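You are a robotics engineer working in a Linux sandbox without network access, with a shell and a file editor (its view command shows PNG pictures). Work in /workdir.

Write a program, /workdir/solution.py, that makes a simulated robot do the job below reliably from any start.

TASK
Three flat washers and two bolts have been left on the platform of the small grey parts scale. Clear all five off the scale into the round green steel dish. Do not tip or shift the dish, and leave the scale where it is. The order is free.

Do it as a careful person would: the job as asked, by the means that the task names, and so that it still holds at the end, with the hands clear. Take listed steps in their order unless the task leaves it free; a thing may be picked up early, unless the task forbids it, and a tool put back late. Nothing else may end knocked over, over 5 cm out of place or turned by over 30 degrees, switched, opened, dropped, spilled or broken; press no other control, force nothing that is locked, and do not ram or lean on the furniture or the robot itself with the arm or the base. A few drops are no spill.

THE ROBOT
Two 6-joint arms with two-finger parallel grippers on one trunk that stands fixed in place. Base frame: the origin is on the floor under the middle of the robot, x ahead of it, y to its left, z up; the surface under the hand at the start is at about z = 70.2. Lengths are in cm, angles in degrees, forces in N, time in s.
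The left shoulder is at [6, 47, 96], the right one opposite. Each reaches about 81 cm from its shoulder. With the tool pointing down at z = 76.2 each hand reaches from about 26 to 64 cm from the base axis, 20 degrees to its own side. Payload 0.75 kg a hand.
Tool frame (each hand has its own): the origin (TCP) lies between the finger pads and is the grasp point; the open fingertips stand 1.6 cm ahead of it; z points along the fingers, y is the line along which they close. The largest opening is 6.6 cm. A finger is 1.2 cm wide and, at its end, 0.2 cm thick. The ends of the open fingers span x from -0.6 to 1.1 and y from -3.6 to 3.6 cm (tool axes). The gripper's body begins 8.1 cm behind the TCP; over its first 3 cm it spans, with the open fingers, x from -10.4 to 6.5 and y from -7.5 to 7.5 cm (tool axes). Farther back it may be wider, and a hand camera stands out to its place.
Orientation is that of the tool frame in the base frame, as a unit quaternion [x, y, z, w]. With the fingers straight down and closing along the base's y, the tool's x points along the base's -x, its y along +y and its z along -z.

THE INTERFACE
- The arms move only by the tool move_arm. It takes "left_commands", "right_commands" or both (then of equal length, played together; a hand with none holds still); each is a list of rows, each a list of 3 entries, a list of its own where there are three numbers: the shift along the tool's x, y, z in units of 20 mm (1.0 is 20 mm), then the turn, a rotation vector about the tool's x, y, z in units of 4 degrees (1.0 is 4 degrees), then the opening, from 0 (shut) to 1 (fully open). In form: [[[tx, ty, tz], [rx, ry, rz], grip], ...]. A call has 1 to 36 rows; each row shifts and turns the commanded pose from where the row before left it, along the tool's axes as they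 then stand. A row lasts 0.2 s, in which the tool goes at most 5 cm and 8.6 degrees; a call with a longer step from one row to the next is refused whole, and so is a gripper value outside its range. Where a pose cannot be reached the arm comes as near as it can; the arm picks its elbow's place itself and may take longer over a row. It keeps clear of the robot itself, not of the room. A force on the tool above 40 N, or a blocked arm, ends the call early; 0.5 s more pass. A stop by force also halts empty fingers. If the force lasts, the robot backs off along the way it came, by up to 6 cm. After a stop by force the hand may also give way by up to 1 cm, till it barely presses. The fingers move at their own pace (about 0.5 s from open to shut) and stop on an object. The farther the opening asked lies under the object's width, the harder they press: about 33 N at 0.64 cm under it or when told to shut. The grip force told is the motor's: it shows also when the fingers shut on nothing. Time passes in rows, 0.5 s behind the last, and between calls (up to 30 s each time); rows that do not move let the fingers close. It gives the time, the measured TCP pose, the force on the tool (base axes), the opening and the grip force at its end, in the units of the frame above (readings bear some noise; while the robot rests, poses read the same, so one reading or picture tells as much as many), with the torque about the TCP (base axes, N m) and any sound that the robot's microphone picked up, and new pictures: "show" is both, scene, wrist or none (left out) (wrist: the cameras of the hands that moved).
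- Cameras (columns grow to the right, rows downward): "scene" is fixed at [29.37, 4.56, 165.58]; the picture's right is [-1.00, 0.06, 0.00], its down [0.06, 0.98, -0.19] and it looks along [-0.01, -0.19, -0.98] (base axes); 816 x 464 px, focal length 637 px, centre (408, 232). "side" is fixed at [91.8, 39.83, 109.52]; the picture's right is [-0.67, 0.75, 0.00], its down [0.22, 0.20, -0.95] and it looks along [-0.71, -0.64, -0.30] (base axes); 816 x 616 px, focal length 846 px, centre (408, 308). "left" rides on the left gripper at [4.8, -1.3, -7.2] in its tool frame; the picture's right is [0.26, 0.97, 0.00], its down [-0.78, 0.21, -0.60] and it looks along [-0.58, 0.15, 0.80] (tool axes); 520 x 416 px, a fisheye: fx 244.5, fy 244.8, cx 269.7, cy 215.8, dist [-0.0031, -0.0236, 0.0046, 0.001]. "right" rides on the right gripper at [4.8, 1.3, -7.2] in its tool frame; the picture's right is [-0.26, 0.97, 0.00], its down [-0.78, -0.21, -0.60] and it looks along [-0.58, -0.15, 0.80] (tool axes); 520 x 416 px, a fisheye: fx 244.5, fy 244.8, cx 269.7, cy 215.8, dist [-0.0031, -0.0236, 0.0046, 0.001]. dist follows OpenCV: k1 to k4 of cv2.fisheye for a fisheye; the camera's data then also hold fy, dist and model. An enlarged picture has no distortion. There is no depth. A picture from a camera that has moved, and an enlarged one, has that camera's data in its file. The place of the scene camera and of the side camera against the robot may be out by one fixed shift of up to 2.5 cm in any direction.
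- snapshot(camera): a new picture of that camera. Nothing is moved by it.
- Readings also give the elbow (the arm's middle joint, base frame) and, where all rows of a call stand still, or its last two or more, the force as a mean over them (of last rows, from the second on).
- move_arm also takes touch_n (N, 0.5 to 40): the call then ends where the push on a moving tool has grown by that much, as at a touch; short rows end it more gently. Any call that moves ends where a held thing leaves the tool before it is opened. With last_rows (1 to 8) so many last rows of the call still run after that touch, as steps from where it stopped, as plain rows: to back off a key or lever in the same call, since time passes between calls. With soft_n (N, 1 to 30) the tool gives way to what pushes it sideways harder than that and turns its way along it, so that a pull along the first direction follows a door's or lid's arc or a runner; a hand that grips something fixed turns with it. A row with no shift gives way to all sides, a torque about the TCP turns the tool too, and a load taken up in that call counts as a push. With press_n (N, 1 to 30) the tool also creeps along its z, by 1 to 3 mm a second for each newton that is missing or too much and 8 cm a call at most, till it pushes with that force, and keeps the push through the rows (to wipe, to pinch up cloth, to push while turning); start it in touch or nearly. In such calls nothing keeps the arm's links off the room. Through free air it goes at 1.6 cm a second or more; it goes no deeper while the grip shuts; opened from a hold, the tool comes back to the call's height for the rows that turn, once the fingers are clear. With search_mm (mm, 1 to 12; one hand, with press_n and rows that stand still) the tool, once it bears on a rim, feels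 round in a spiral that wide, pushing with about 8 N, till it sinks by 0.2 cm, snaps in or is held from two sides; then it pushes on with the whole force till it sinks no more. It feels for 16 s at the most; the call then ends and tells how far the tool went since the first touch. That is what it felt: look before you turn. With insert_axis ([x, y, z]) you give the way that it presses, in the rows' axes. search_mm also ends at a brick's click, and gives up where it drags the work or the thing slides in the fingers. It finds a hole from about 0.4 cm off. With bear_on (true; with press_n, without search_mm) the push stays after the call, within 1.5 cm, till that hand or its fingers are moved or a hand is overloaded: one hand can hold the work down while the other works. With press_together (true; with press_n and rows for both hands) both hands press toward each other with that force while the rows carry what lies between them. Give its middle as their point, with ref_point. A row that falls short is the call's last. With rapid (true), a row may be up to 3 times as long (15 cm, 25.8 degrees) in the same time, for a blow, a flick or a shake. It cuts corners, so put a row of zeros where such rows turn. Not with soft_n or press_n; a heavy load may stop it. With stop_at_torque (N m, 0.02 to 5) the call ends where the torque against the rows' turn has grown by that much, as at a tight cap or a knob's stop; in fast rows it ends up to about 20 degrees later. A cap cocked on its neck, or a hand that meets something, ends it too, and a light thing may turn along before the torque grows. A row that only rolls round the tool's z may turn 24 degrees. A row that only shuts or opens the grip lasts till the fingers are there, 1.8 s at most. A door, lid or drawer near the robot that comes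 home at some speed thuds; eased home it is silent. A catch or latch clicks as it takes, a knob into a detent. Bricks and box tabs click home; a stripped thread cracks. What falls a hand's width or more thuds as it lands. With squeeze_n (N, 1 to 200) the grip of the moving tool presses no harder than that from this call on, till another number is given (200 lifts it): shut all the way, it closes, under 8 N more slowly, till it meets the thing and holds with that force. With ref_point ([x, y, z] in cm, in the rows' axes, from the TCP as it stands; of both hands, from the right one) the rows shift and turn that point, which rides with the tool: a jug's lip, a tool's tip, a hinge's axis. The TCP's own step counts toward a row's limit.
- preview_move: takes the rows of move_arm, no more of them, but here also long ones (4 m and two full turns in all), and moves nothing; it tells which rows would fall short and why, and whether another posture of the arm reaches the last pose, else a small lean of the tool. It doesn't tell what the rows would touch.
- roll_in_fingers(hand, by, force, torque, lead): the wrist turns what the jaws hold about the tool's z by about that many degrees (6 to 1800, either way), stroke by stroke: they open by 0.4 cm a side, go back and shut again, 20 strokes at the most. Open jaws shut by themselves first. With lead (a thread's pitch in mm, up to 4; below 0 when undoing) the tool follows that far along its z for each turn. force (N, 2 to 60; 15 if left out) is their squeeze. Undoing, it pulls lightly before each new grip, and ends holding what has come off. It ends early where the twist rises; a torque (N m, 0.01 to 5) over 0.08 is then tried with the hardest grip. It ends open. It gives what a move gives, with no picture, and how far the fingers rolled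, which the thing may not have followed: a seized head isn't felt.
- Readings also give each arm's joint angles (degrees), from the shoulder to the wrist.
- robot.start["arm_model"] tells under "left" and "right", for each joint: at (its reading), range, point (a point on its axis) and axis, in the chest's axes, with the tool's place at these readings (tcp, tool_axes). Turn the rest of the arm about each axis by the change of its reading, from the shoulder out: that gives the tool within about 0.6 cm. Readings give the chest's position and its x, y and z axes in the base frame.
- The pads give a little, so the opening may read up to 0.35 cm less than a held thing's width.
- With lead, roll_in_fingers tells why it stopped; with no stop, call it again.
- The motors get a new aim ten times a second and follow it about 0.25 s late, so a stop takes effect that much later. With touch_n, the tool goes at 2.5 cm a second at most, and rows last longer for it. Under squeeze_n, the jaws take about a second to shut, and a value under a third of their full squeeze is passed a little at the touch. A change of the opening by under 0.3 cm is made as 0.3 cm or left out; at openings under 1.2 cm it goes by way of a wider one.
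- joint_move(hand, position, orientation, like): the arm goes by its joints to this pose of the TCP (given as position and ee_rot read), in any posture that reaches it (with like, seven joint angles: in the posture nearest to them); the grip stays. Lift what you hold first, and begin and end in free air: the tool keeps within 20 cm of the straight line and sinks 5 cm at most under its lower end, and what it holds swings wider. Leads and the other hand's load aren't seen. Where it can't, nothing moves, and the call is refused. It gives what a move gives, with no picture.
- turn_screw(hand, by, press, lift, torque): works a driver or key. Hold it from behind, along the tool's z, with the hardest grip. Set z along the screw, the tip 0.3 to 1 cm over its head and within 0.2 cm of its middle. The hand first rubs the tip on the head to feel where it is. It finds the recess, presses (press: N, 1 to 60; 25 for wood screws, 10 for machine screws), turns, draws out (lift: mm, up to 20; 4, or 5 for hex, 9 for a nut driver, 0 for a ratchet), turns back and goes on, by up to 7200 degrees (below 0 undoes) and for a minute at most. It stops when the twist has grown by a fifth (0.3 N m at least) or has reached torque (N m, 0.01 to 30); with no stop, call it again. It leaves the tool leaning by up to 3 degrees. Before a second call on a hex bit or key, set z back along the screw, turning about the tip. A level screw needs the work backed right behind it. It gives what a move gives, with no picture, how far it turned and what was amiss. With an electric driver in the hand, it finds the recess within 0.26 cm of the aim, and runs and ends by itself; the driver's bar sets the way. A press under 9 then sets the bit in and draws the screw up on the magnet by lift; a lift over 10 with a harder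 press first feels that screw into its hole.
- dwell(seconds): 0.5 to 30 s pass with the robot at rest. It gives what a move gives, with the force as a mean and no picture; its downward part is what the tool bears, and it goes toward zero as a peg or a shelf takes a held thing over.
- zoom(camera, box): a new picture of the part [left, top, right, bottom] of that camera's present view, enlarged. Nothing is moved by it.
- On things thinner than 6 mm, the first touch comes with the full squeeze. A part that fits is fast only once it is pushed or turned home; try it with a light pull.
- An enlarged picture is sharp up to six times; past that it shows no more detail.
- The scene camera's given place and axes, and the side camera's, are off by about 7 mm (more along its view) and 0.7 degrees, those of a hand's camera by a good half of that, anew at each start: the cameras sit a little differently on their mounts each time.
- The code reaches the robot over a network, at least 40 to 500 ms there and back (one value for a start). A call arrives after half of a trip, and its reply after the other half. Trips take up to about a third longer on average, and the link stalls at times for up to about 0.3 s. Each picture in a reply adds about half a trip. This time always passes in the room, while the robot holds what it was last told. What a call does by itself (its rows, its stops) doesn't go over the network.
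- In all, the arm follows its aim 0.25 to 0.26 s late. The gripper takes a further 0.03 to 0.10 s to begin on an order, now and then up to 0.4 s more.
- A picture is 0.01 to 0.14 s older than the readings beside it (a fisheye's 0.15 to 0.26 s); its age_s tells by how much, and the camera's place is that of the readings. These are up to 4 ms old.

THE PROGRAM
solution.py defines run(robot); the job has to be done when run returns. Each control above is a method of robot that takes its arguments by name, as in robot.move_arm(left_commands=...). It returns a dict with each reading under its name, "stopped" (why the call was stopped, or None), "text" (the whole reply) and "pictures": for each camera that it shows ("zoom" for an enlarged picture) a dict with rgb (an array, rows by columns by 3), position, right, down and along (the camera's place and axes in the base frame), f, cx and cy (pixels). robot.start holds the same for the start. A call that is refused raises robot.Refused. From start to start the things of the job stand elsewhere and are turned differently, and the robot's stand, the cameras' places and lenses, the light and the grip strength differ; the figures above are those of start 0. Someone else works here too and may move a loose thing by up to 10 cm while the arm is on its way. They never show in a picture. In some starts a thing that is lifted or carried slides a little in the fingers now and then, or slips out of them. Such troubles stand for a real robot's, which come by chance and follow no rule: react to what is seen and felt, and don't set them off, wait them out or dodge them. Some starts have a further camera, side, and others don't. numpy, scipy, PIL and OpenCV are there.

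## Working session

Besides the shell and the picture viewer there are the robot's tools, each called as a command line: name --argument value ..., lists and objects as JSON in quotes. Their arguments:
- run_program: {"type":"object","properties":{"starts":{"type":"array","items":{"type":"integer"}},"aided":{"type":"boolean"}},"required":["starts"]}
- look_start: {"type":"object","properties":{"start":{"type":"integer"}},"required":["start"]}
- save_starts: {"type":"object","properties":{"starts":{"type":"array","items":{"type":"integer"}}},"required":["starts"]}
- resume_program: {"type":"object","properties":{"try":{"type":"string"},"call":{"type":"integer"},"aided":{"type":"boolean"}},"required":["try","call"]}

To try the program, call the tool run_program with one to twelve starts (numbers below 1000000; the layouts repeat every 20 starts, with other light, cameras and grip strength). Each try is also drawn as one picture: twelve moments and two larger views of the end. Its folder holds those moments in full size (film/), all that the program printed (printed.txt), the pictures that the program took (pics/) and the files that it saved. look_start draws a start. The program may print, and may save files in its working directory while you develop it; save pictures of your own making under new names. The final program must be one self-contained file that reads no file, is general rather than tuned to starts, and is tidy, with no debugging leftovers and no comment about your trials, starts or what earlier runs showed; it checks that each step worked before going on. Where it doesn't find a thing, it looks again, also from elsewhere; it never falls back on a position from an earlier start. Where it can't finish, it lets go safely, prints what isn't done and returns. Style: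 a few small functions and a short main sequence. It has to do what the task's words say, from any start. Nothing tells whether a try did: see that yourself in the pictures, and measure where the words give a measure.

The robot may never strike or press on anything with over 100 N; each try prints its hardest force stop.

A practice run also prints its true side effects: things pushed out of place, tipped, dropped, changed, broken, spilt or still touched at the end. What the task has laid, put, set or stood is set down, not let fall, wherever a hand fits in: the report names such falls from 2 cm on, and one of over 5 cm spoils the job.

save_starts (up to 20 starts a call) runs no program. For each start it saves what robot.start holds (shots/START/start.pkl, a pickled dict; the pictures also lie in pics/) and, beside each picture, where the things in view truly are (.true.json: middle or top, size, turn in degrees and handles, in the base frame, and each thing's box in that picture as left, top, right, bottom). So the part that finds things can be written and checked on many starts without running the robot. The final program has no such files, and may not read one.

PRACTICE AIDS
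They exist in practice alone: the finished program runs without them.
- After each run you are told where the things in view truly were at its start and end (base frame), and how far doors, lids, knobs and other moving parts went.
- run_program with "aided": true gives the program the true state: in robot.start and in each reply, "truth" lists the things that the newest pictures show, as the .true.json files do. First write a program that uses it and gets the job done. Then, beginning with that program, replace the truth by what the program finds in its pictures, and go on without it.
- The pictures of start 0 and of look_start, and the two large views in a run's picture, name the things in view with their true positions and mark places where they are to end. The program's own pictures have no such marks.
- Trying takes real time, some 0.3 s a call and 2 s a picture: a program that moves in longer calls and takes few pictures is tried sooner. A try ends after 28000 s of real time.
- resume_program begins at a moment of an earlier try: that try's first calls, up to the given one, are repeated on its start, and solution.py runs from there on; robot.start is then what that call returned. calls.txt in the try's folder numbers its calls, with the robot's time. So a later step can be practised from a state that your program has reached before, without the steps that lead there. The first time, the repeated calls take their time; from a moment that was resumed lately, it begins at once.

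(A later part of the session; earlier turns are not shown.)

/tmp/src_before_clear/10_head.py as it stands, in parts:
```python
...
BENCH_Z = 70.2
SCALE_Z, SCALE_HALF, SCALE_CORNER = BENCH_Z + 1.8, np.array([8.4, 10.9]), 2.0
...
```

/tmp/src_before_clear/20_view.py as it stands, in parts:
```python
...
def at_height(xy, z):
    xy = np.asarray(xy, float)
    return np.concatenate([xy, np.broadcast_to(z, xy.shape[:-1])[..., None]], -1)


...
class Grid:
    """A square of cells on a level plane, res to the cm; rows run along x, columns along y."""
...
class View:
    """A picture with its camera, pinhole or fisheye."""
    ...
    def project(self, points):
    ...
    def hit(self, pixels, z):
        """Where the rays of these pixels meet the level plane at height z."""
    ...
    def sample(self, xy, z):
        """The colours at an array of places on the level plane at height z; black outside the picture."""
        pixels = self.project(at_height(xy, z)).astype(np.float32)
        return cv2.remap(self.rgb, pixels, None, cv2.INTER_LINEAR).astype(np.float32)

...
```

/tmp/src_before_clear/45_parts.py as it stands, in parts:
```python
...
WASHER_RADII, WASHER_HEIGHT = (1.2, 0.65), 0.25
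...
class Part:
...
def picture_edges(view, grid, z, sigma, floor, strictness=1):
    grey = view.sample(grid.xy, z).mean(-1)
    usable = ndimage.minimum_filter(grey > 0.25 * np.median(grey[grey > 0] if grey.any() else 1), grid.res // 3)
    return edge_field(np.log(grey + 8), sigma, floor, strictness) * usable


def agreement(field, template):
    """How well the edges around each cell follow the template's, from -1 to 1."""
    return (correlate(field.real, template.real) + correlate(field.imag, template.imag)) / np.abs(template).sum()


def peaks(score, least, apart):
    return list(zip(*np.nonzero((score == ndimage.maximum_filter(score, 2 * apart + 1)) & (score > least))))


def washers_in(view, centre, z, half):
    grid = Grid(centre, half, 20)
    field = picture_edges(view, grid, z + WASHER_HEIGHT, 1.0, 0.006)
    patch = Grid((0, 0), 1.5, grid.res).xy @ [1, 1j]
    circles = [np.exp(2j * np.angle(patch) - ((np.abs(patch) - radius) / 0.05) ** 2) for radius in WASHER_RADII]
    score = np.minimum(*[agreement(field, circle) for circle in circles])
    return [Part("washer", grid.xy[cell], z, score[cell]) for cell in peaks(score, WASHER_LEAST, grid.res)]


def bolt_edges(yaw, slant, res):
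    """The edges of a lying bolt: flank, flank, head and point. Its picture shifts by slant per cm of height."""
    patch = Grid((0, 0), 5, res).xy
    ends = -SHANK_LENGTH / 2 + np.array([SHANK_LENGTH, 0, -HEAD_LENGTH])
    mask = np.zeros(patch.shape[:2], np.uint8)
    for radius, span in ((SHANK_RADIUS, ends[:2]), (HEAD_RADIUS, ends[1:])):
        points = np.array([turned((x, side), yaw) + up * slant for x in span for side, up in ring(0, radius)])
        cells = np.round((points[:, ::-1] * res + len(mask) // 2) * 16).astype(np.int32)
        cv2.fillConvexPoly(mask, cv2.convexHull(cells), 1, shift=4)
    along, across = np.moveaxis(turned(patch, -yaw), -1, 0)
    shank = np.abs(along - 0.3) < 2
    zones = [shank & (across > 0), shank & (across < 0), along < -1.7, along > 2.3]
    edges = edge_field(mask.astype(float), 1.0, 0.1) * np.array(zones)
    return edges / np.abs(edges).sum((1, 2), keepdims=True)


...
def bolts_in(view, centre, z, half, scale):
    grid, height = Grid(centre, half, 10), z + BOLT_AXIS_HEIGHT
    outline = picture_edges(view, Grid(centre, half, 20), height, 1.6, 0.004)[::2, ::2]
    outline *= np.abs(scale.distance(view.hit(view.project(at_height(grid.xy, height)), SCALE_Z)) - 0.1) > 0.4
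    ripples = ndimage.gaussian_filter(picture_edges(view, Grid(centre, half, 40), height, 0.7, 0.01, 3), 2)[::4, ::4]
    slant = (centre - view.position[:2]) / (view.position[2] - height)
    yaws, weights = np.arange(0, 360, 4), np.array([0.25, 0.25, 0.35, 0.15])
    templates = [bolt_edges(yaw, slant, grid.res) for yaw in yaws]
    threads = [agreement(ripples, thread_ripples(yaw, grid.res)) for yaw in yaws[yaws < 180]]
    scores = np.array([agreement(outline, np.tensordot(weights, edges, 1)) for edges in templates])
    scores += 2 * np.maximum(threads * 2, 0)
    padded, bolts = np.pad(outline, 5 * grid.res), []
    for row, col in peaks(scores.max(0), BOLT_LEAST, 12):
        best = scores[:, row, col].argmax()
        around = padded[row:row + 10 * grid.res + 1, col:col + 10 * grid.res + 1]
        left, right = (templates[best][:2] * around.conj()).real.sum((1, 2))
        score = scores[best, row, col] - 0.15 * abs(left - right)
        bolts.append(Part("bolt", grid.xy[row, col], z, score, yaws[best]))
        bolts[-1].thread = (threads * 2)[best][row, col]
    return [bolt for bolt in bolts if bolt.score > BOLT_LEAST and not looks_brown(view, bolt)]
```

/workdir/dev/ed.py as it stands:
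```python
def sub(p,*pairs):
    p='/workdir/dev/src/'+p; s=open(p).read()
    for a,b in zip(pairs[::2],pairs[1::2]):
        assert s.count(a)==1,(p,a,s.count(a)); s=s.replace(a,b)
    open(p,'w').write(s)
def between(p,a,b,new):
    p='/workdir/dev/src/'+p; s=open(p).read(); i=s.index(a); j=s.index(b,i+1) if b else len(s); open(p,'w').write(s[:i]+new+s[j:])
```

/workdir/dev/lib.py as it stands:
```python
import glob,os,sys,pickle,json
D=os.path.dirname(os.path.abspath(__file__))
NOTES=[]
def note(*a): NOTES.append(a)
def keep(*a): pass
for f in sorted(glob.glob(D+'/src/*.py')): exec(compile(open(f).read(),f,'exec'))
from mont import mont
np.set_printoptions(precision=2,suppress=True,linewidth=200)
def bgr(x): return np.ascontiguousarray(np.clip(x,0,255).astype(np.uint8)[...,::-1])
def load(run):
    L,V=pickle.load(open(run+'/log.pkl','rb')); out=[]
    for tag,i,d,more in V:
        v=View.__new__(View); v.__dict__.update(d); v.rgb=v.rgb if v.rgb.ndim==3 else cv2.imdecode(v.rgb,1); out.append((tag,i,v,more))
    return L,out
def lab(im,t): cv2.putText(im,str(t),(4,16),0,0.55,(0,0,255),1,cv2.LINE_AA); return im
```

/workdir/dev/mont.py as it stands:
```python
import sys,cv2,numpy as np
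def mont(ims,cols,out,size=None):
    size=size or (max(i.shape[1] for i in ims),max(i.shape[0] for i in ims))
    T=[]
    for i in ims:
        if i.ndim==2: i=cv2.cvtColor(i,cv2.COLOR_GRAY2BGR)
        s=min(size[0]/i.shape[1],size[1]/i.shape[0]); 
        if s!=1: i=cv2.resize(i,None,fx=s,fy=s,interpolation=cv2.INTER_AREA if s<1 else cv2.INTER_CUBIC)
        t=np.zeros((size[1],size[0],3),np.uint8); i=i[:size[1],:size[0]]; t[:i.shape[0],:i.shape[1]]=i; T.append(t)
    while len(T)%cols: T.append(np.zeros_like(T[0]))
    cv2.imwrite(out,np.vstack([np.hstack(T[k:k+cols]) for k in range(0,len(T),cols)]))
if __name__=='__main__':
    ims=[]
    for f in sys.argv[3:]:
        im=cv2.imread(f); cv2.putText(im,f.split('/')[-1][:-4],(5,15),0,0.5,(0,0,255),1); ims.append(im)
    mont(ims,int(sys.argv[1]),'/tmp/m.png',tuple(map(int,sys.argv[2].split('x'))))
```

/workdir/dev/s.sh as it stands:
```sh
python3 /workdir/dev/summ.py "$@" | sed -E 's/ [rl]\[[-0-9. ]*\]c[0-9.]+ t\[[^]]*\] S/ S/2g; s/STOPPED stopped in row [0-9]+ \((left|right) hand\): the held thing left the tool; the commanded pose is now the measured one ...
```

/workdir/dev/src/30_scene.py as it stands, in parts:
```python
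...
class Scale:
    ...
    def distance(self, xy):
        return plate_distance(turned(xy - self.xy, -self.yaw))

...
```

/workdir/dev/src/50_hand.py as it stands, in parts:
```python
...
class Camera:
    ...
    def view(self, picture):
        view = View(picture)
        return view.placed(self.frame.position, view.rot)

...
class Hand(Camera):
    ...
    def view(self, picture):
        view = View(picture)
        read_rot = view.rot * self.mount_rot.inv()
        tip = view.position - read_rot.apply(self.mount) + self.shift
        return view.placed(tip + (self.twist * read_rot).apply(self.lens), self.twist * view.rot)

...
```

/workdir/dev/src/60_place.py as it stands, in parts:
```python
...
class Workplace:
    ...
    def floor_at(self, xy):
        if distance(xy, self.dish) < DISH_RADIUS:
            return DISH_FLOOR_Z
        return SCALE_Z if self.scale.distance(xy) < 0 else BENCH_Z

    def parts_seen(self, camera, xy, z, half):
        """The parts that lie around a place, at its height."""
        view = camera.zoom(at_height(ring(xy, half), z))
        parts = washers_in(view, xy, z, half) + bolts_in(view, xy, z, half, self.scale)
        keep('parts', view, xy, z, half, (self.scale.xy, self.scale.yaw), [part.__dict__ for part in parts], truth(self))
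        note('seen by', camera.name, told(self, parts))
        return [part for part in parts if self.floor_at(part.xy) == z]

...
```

```bash
cd /workdir && bash dev/s.sh runs/030_start5072 runs/030_start5027 runs/030_start5093 runs/030_start5228 runs/030_start1008; grep -n "STOPPED" runs/030_*/notes.txt | cut -c1-220
```

```text
## runs/030_start5072 Not done: 1 of the 3 washers not seen in the dish.
[9] w[44.67 0.63] s0.84 l[-50 6 0.]c6.00 t[0.11 0.08 0.1] S[-0.03 -0.1 -0.] (few) l[-50 8 0.]c3.74 R[0.11 0.27 -0.1] D1 low 74.9 w 2.22
[61] w[46.86 -3.88] s0.68 r[47 6 0.]c6.00 t[0.08 0.08 0.16] S[0.13 -0.03 -0.04] r[47 0 0.]c6.45 R[0.1 0.17 0.05] D2 low 74.7 w 2.25>2.22
[112] w[49.23 -8.33] s0.62 r[42 2 0.]c2.00 t[0.14 0.1 0.16] S[0.19 -0.01 -0.02] !![142] SLIP [44.94 -8.46 74.81] 0.00 D2 w 2.22>0.00
[150] b[51.74 3.17]28 s0.81 l[28 8 -12.]c33.17 t[0.12 -0.18 0.09] S[-0.05 0.13 -0.02] l[10 0 0.]c18.21 R[0.05 0.02 -0.04] D21 low 74.6 w 0.84
[200] b[55.24 -3.93]24 s0.73 r[28 24 0.]c25.30 t[0.07 0.16 0.09] S[-0.04 -0.12 0.01] r[2 8 8.]c29.10 R[0.05 0.04 -0.02] F[242]b0.46 D22 D22 D22 D22 low 74.9 w 0.84
[300] real time 401.61 cpu 93.93
## runs/030_start5027 Not done: 1 of the 3 washers not seen in the dish.
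[9] w[35.65 -12.83] s0.92 r[39 0 0.]c1.00 t[-0.09 -0.13 0.14] S[-0.05 0. -0.01] (few) r[6 -16 0.]c19.37 R[0.21 0.13 0.11] D1 low 74.9 w 2.29
[59] w[36.26 -22.81] s0.91 r[39 0 0.]c0.00 t[-0.02 -0.18 0.06] S[-0.11 0.12 -0.] !![80] STOPPED stopped in row 1 (right hand): the force on the tool passed its limit at 40 N (the readings are from after the stop); the commanded po
[107] w[35.96 -17.79] s0.91 r[44 0 0.]c0.00 t[-0.11 -0.14 0.07] S[-0.14 -0.01 0.] !![136] SLIP [24.85 -13.16 75.48] 0.00 D2 low 75.1 w 2.27>0.00
[144] b[44.81 -18.12]340 s0.79 (few) r[-20 4 0.]c12.66 t[-0.11 -0.04 0.03] S[-0.1 0.06 0.01] r[6 -8 0.]c17.16 R[0.17 0.07 0.03] D21 low 74.8 w 2.38>0.84
[190] b[43.4 -21.54]4 s0.76 r[8 0 0.]c2.66 t[-0.02 -0.16 -0.02] S[-0.04 0.16 0.01] r[6 -8 -8.]c23.66 R[0.06 0.09 0.11] D22 D22 D22 D22 low 74.8 w 0.86
[287] real time 409.39 cpu 91.72
## runs/030_start5093 
[9] w[42.97 -0.81] s0.77 r[51 10 0.]c10.00 t[0.05 -0.04 0.05] S[-0.07 0.07 0.01] !![39] SLIP [42.31 -1.72 74.86] 0.00 D w 2.24>0.00
[47] w[43.42 -7.47] s0.76 r[77 0 0.]c3.00 t[0.3 0.29 0.04] S[0.4 0.22 -0.03] S[-0.11 -0.09 -0.01] r[42 0 0.]c3.00 R[0.11 -0.25 -0.13] D1 low 74.6 w 2.24
[112] w[39.35 -10.13] s0.71 r[38 0 0.]c1.00 t[0.01 0.16 0.11] S[0.19 -0.13 -0.01] r[42 0 0.]c9.38 R[0.06 -0.06 0.03] D2 low 74.8 w 2.28
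[164] b[46.54 -11.75]340 s0.93 r[-20 0 0.]c6.09 t[0.38 0.25 0.05] S[0.26 -0.36 -0.04] !![197] SLIP [34.03 -1.41 74.93] 0.00 D2 low 74.5 w 0.82>0.00
[205] b[49.5 -4.09]344 s0.70 r[-20 4 12.]c28.45 t[0.3 0.23 0.04] S[0.17 -0.23 -0.08] r[-3 8 8.]c14.83 R[0.06 -0.09 -0.19] D21 low 74.9 w 0.86
[258] w[42.81 -1.84] s0.74 r[21 8 0.]c11.00 t[0.26 0.41 0.11] S[0.37 -0.29 -0.09] S[-0.09 0.09 0.01] r[12 8 -8.]c25.24 R[0.11 -0.03 -0.06] F[316]b0.46 D31 D31 D31 D31 low 74.6 w 2.28
[341] b[36.79 -0.06]20 s0.54 r[24 8 0.]c14.24 t[0.13 0.11 0.12] S[0.12 -0.05 -0.03] r[12 8 0.]c13.92 R[0.08 -0.33 -0.14] D32 low 74.9 w 0.82
[393] real time 456.36 cpu 94.70
## runs/030_start5228 
[9] w[57.99 -16.25] s0.90 r[31 6 0.]c6.00 t[-0.05 0.07 0.05] S[-0.05 -0.09 0.01] r[25 8 0.]c7.72 R[0.06 -0.16 -0.23] D1 low 74.6 w 2.28
[63] w[53.6 -13.79] s0.89 w 
[84] w[58.3 -14.24] s0.88 r[52 12 0.]c14.00 t[0.14 0.06 0.19] S[0.19 0.15 -0.05] r[10 -8 8.]c14.97 R[0.18 -0.02 -0.11] D2 low 74.6 w 2.26
[137] w[49.2 -11.34] s0.75 r[39 0 0.]c0.00 t[0.09 -0.09 0.06] S[0.06 0.06 0.] r[10 -8 8.]c13.51 R[0.19 -0.11 -0.11] D3 low 74.5 w 2.26
[187] b[53.41 -5.23]64 s0.78 r[64 20 0.]c22.29 t[0.09 0.08 0.15] S[-0.03 0.06 0.01] r[100 16 8.]c21.08 R[0.17 -0.15 -0.12] D31 low 74.6 w 0.84
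[240] b[60.33 -9.23]64 s0.73 F[254]b0.48 r[64 32 0.]c34.95 t[0.11 0.16 0.17] S[-0.02 0.03 0.02] (few) r[70 8 24.]c40.68 R[-0.03 -0.13 -0.31] D32 low 74.5 w 0.85
[300] real time 388.15 cpu 62.64
## runs/030_start1008 
[13] b[60.05 -7.49]64 s0.72 F[28]b0.46 r[64 32 0.]c34.81 t[0.42 0.36 0.24] S[0.24 0.22 -0.18] (few) (few) r[130 32 8.]c22.91 R[0.1 0.11 -0.04] D1 low 74.6 w 0.85
[80] b[53.11 -3.57]60 s0.71 r[60 20 0.]c21.73 t[0.4 0.03 0.36] S[0.1 0.34 -0.05] r[41 0 8.]c27.02 R[-0.02 -0.25 -0.3] D2 low 74.6 w 0.85
[136] w[48.71 -9.72] s0.96 r[41 0 0.]c0.00 t[0.12 0.09 0.36] S[0.29 0.07 -0.01] (few) r[101 16 16.]c61.08 R[0.16 -0.03 0.06] D21 low 74.7 w 2.24
[194] w[57.64 -14.57] s0.95 r[32 8 0.]c8.00 t[0.02 -0.11 0.25] S[0.15 0.1 0.] r[26 0 8.]c60.38 R[-0.02 -0.15 -0.14] D22 low 74.5 w 2.28
[255] w[53.16 -12.13] s0.74 r[36 2 0.]c2.00 t[0.09 0.15 0.33] S[0.4 -0.04 -0.01] S[0.35 0.06 -0.02] S[0.2 0.06 -0.02] r[26 0 8.]c60.15 R[0.12 -0.16 0.14] D23 low 74.6 w 2.28
[337] real time 443.08 cpu 73.59
runs/030_start5027/notes.txt:96:[80] STOPPED stopped in row 1 (right hand): the force on the tool passed its limit at 40 N (the readings are from after the stop); the commanded pose is now the measured one [] [ 36.43 -23
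runs/030_start5027/notes.txt:169:[136] STOPPED stopped in row 4 (right hand): the held thing left the tool; the commanded pose is now the measured one [] [ 24.85 -13.16  75.48] 0.00
runs/030_start5072/notes.txt:173:[142] STOPPED stopped in row 4 (right hand): the held thing left the tool; the commanded pose is now the measured one [] [44.94 -8.46 74.81] 0.00
runs/030_start5093/notes.txt:44:[39] STOPPED stopped in row 4 (right hand): the held thing left the tool; the commanded pose is now the measured one [] [42.31 -1.72 74.86] 0.00
runs/030_start5093/notes.txt:245:[197] STOPPED stopped in row 4 (right hand): the held thing left the tool; the commanded pose is now the measured one [] [34.03 -1.41 74.93] 0.00
```

```bash
cd /workdir && sed -n '/^\[242\]/,$p' runs/030_start5072/notes.txt | grep "seen by\|play" | cut -c1-150 | head -50; cd dev; python3 - <<'E'
from lib import *
L,V=load('../runs/030_start5072')
ims=[]
for t,i,v,m in V:
    if t=='parts' and i>143 and distance(m[0],np.array([45.2,-8.2]))<m[2]+1 and len(ims)<12 and (i>240 or i<150):
        g=Grid((45.2,-8.2),4,40); ims.append(lab(bgr(v.sample(g.xy,70.45)),f'{i} {v.position.round()}'))
mont(ims,4,'/tmp/m.png',(320,320))
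E
```

```text
[242] seen by right b[23.6 -4.2]96 s0.46 FALSE | b[30.2 -4. ]356 s0.66 | b[31.2 -2.4]4 s0.58
[243] play r tip [ 26.25 -11.78  93.4 ] lag [ 0.24 -0.01 -0.6 ] w 6.54 Fz -1.70
[244] play r tip [ 30.69 -47.14  98.94] lag [-0.3  -0.14 -0.04] w 6.54 Fz -6.70
[248] seen by scene 
[249] play r tip [48.3  -7.3  92.65] lag [-0.13 -0.2   0.65] w 5.04 Fz -3.90
[251] seen by right 
[252] play r tip [ 31.12 -47.04  98.72] lag [ 0.13 -0.04 -0.26] w 6.60 Fz 2.10
[253] play l tip [47.98  1.49 92.46] lag [0.04 0.14 0.46] w 5.01 Fz -6.00
[255] seen by left 
[256] play l tip [31.26 46.97 98.56] lag [ 0.27 -0.03 -0.42] w 6.60 Fz 2.00
[257] seen by scene b[30.3 -3.9]0 s0.97 | b[31.  -2.2]8 s0.89
[258] play r tip [26.33 -8.32 92.65] lag [-0.2  -0.25  0.65] w 5.01 Fz 0.50
[260] seen by right b[30.1 -3.9]4 s0.67 | b[30.9 -2.4]0 s0.62
[261] play r tip [ 30.87 -47.01  98.98] lag [-0.12 -0.01 -0.  ] w 6.60 Fz -6.20
[262] play l tip [26.98  2.62 92.41] lag [0.2  0.42 0.41] w 5.01 Fz -2.30
[264] seen by left b[30.2 -3.8]0 s0.69 | b[31.3 -2.1]8 s0.73
[265] play l tip [30.66 46.78 98.8 ] lag [-0.33 -0.22 -0.18] w 6.60 Fz -6.10
[266] seen by scene b[30.87 -2.32]8 s0.59
[267] seen by scene b[31.  -2.2]8 s0.68
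[268] seen by scene 
[269] seen by scene 
[270] seen by scene 
[271] seen by scene b[30.34 -3.83]0 s0.56 | b[30.74 -2.23]12 s0.64
[272] seen by scene 
[273] seen by scene 
[274] play r tip [37.13 -7.95 92.7 ] lag [-0.01 -0.16  0.7 ] w 5.01 Fz -2.20
[276] seen by right b[30.77 -2.42]4 s0.52
[277] play r tip [26.41 -8.27 91.47] lag [-0.06 -0.1  -0.53] w 5.01 Fz -1.20
[279] seen by right b[30.6 -2.8]176 s0.46
[280] play r tip [57.94 -8.92 92.7 ] lag [ 0.06 -0.02  0.7 ] w 5.01 Fz -5.80
[282] seen by right 
[283] play r tip [ 31.03 -46.83  98.68] lag [ 0.04  0.17 -0.3 ] w 6.60 Fz 0.70
[284] play l tip [54.13 11.48 92.34] lag [-0.02  0.18  0.34] w 5.01 Fz -5.30
[286] seen by left 
[287] play l tip [41.81 12.15 91.19] lag [ 0.13  0.23 -0.81] w 5.01 Fz 0.40
[289] seen by left 
[290] play l tip [31.15 46.68 98.64] lag [ 0.16 -0.32 -0.34] w 6.60 Fz 0.70
[291] play r tip [35.66 -8.17 92.91] lag [-0.13 -0.1   0.91] w 5.01 Fz -2.40
[293] seen by right b[30.04 -4.13]356 s0.51 | b[30.84 -2.33]0 s0.56
[294] play r tip [ 41.34 -18.3   91.51] lag [ 0.03  0.07 -0.49] w 5.01 Fz -1.10
[296] seen by right 
[297] play r tip [ 53.54 -17.54  92.79] lag [-0.32  0.2   0.79] w 5.01 Fz -3.80
[299] seen by right 
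[300] play r tip [ 31.12 -47.01  98.66] lag [ 0.13 -0.01 -0.32] w 6.60 Fz 2.10
```

View /tmp/m.png

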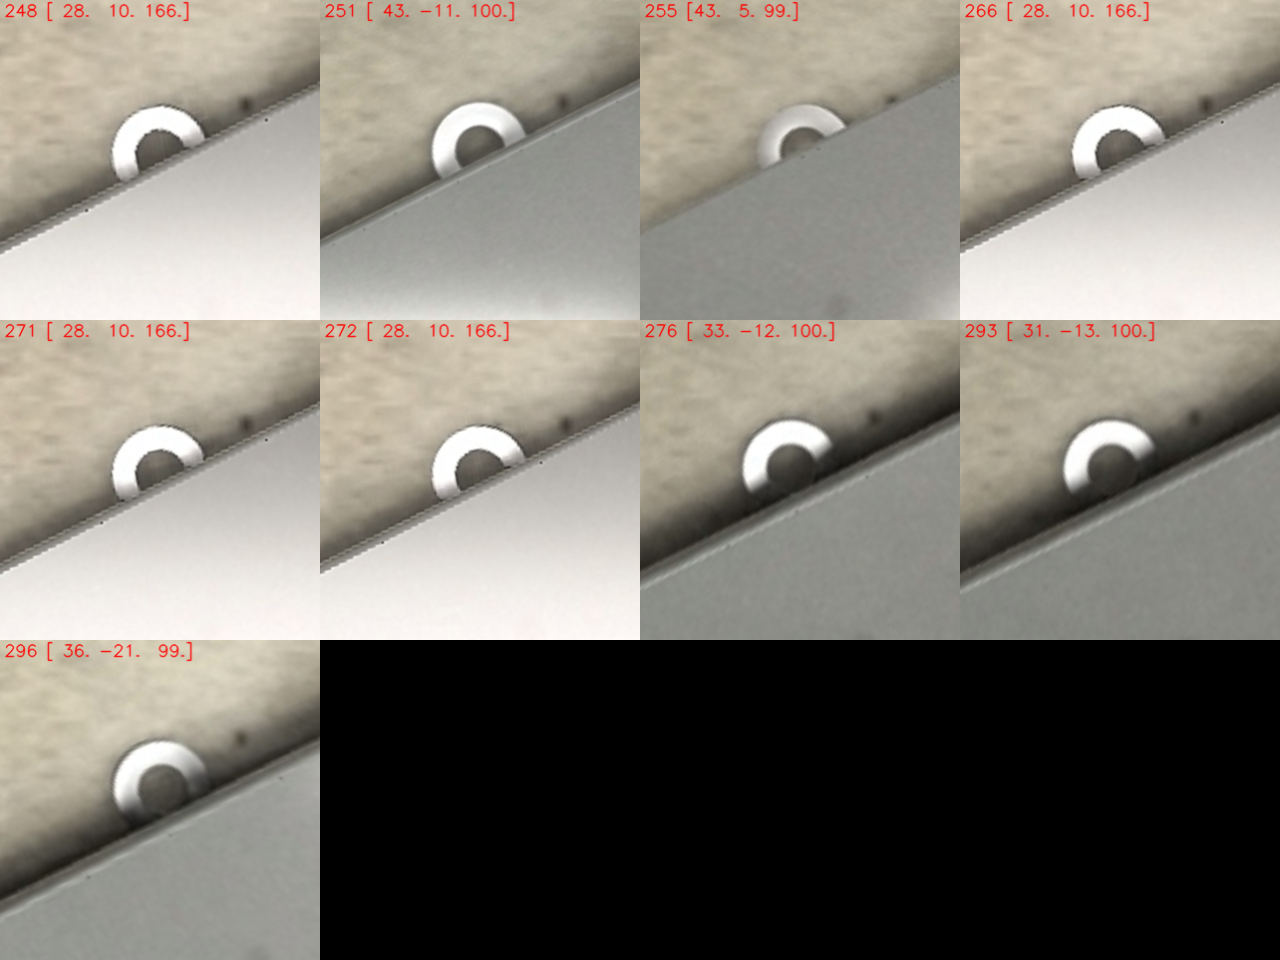

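```bash
cd /workdir/dev; python3 - <<'E'
from lib import *
ims=[]; C=[]
for s in list(range(60))+list(range(5000,5100)):
    st=pickle.load(open(f'../shots/{s}/start.pkl','rb'))
    if 'side' not in st['pictures']: continue
    T=json.load(open(f'../shots/{s}/pics/000_side.true.json'))['things']; S=[t for t in T if t['name']=='parts scale']
    if not S: continue
    p=st['pictures']['side']; c=np.array(S[0]['centre']); d=c-np.array(p['position']); C.append((np.degrees(np.arcsin(-d[2]/np.linalg.norm(d))),np.linalg.norm(d),s,c))
C.sort(key=lambda x:x[0]); print([(round(a),round(b),s) for a,b,s,c in C[:6]])
for a,b,s,c in C[:3]:
    v=View(pickle.load(open(f'../shots/{s}/start.pkl','rb'))['pictures']['side']); x,y=v.project(c).astype(int)
    ims.append(bgr(v.rgb[max(y-70,0):y+80,max(x-170,0):x+170]))
# hand view with the scale's near edge from low
ims.append(cv2.imread(sorted(glob.glob('../runs/017_start66/pics/358_zoom.png'))[0]))
mont(ims,2,'/tmp/m.png',(760,400))
print(S[0])
E
```

```text
[(23, 80, 37), (23, 76, 5093), (23, 113, 5052), (23, 108, 29), (24, 78, 5049), (25, 77, 5020)]
{'name': 'parts scale', 'centre': [44.2, -3.2, 71.1], 'size': [17.0, 22.0, 1.8], 'yaw': -72.0, 'tilt': 0, 'foot_top_z': [70.2, 72.0], 'box': [249, 413, 510, 551]}
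```

View /tmp/m.png

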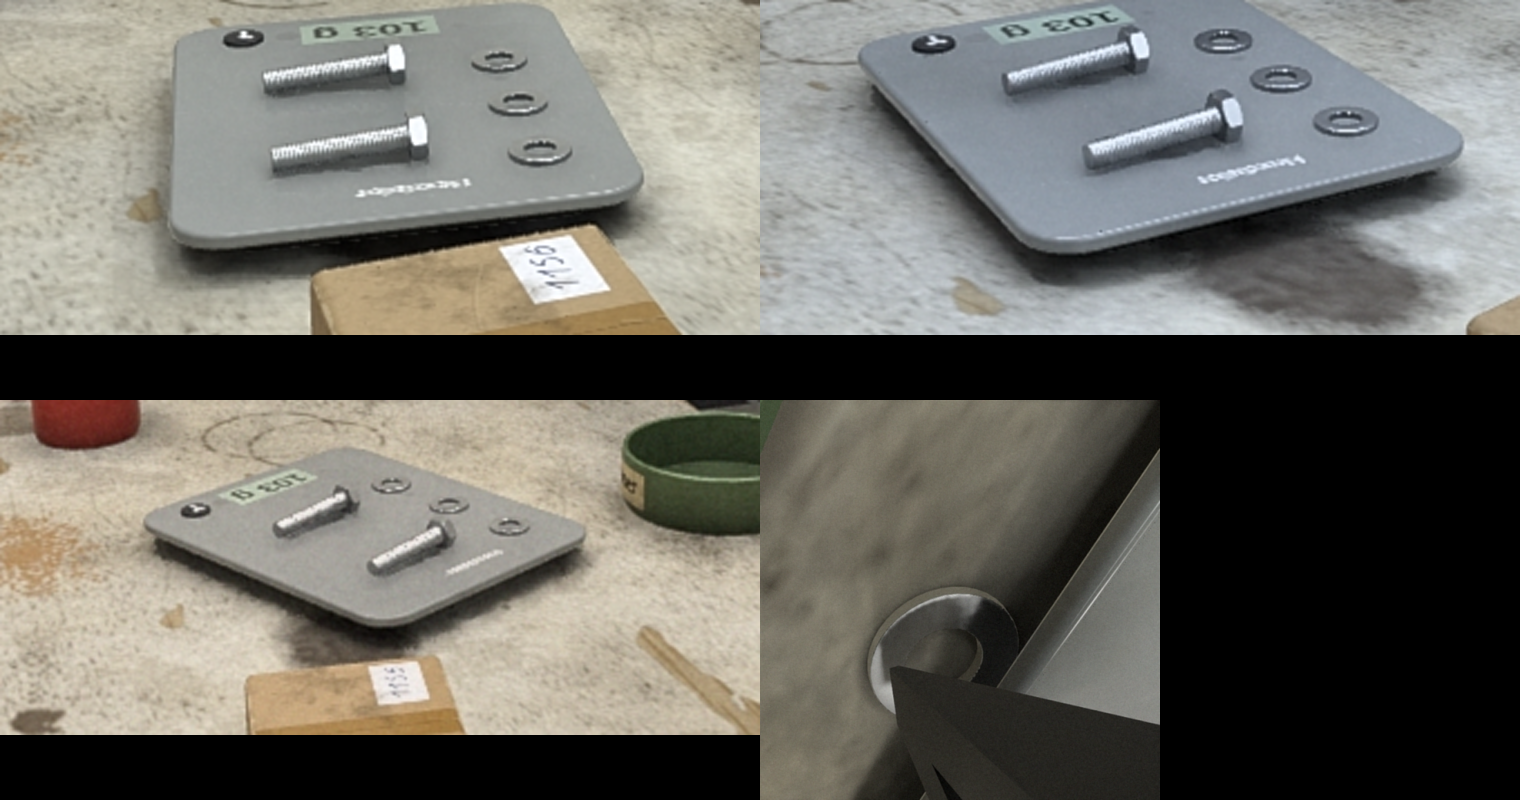

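```bash
cd /workdir/dev && cp -r src /tmp/src_before_hook && python3 - <<'E'
from ed import *
between('45_parts.py','def washers_in(','def bolt_edges(','''def beyond_platform(view, scale, points):
    """How far outside the platform's edge the rays to these points pass."""
    return scale.distance(view.hit(view.project(points), SCALE_Z))


def washers_in(view, centre, z, half, scale):
    """Matches of two circles; on the bench, the scale's platform may cover up to half of them."""
    grid, height = Grid(centre, half, 20), z + WASHER_HEIGHT
    outside = np.minimum(beyond_platform(view, scale, at_height(grid.xy, height)), scale.distance(grid.xy))
    bare = (outside > 0.2) | (z != BENCH_Z)
    field = picture_edges(view, grid, height, 1.0, 0.006) * bare
    patch = Grid((0, 0), 1.5, grid.res).xy @ [1, 1j]
    circles = [np.exp(2j * np.angle(patch) - ((np.abs(patch) - radius) / 0.05) ** 2) for radius in WASHER_RADII]
    score = np.minimum(*[agreement(field, circle) / np.maximum(1 - agreement(~bare, np.abs(circle)), 0.5)
                         for circle in circles])
    return [Part("washer", grid.xy[cell], z, score[cell]) for cell in peaks(score, WASHER_LEAST, grid.res)]


''')
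sub('45_parts.py','''np.abs(scale.distance(view.hit(view.project(at_height(grid.xy, height)), SCALE_Z)) - 0.1) > 0.4''','''np.abs(beyond_platform(view, scale, at_height(grid.xy, height)) - 0.1) > 0.4''')
sub('60_place.py','washers_in(view, xy, z, half) +','washers_in(view, xy, z, half, self.scale) +','return SCALE_Z if self.scale.distance(xy) < 0 else BENCH_Z','return SCALE_Z if self.scale.distance(xy) < -0.2 else BENCH_Z')
E
cat > t_half.py <<'E'
from lib import *
WASHER_LEAST=0.3
for run in sys.argv[1:]:
    L,V=load(run); del L
    for t,i,v,m in V:
        if t=='parts' and m[1]==BENCH_Z:
            sc=Scale(*m[3]); W=washers_in(v,m[0],m[1],m[2],sc); T=[x[1] for x in m[5] if x[0]=='washer']
            out=[f"{w.xy} s{w.score:.2f} d{sc.distance(w.xy):.2f}"+(' FALSE' if min([distance(w.xy,x) for x in T]+[9])>1.2 else '') for w in W if sc.distance(w.xy)<2.5]
            if out: print(run[-11:],i,v.position.round(),' | '.join(out))
E
python3 t_half.py ../runs/030_start5072 ../runs/017_start66 | cut -c1-150 | head -70
```

```text
0_start5072 266 [ 28.  10. 166.] [45.07 -8.17] s0.89 d0.23
0_start5072 271 [ 28.  10. 166.] [45.09 -8.18] s0.90 d0.21
0_start5072 272 [ 28.  10. 166.] [45.09 -8.19] s0.90 d0.22
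0_start5072 276 [ 33. -12. 100.] [44.97 -8.42] s0.66 d0.43
0_start5072 293 [ 31. -13. 100.] [44.94 -8.38] s0.67 d0.44
0_start5072 296 [ 36. -21.  99.] [44.94 -8.14] s0.73 d0.33
017_start66 30 [ 57. -24. 157.] [ 39.22 -11.44] s0.90 d0.41
017_start66 31 [ 57. -24. 157.] [ 39.2  -11.45] s0.92 d0.43
017_start66 38 [ 29. -20.  99.] [ 39.15 -11.45] s0.69 d0.48
017_start66 43 [ 39. -17.  88.] [ 39.2  -11.45] s0.84 d0.43
017_start66 45 [ 40. -17.  83.] [ 39.15 -11.5 ] s0.63 d0.49
017_start66 70 [ 57. -24. 157.] [ 39.22 -11.44] s0.90 d0.41
017_start66 77 [ 29. -21.  99.] [ 39.22 -11.39] s0.73 d0.40
017_start66 82 [33. -9. 86.] [ 39.22 -11.49] s0.74 d0.42
017_start66 84 [33. -9. 82.] [ 39.17 -11.54] s0.73 d0.48
017_start66 116 [ 57. -24. 157.] [ 39.27 -11.5 ] s0.85 d0.37
017_start66 123 [ 29. -20.  99.] [ 39.27 -11.4 ] s0.73 d0.35
017_start66 128 [ 39. -18.  87.] [ 39.27 -11.45] s0.87 d0.36
017_start66 130 [ 39. -18.  83.] [ 39.22 -11.5 ] s0.81 d0.42
017_start66 162 [ 57. -24. 157.] [ 38.87 -11.6 ] s0.90 d0.79
017_start66 169 [ 29. -21.  99.] [ 38.82 -11.5 ] s0.71 d0.81
017_start66 174 [33. -9. 86.] [ 38.87 -11.6 ] s0.70 d0.79
017_start66 176 [34. -9. 82.] [ 38.87 -11.65] s0.67 d0.80
017_start66 208 [ 57. -24. 157.] [ 38.87 -11.54] s0.91 d0.77
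017_start66 209 [ 57. -24. 157.] [ 38.9 -11.5] s0.90 d0.72
017_start66 212 [ 57. -24. 157.] [ 38.88 -11.53] s0.93 d0.75
017_start66 213 [ 57. -24. 157.] [ 38.88 -11.54] s0.92 d0.75
017_start66 214 [ 57. -24. 157.] [ 38.88 -11.55] s0.91 d0.75
017_start66 218 [ 29. -20.  99.] [ 38.87 -11.49] s0.72 d0.75
017_start66 221 [ 21. -21.  99.] [ 38.85 -11.5 ] s0.67 d0.77
017_start66 231 [34.  9. 98.] [ 38.88 -11.48] s0.64 d0.74
017_start66 235 [ 27. -21.  99.] [ 38.88 -11.49] s0.71 d0.74
017_start66 238 [ 31. -29.  99.] [ 38.88 -11.5 ] s0.75 d0.74
```

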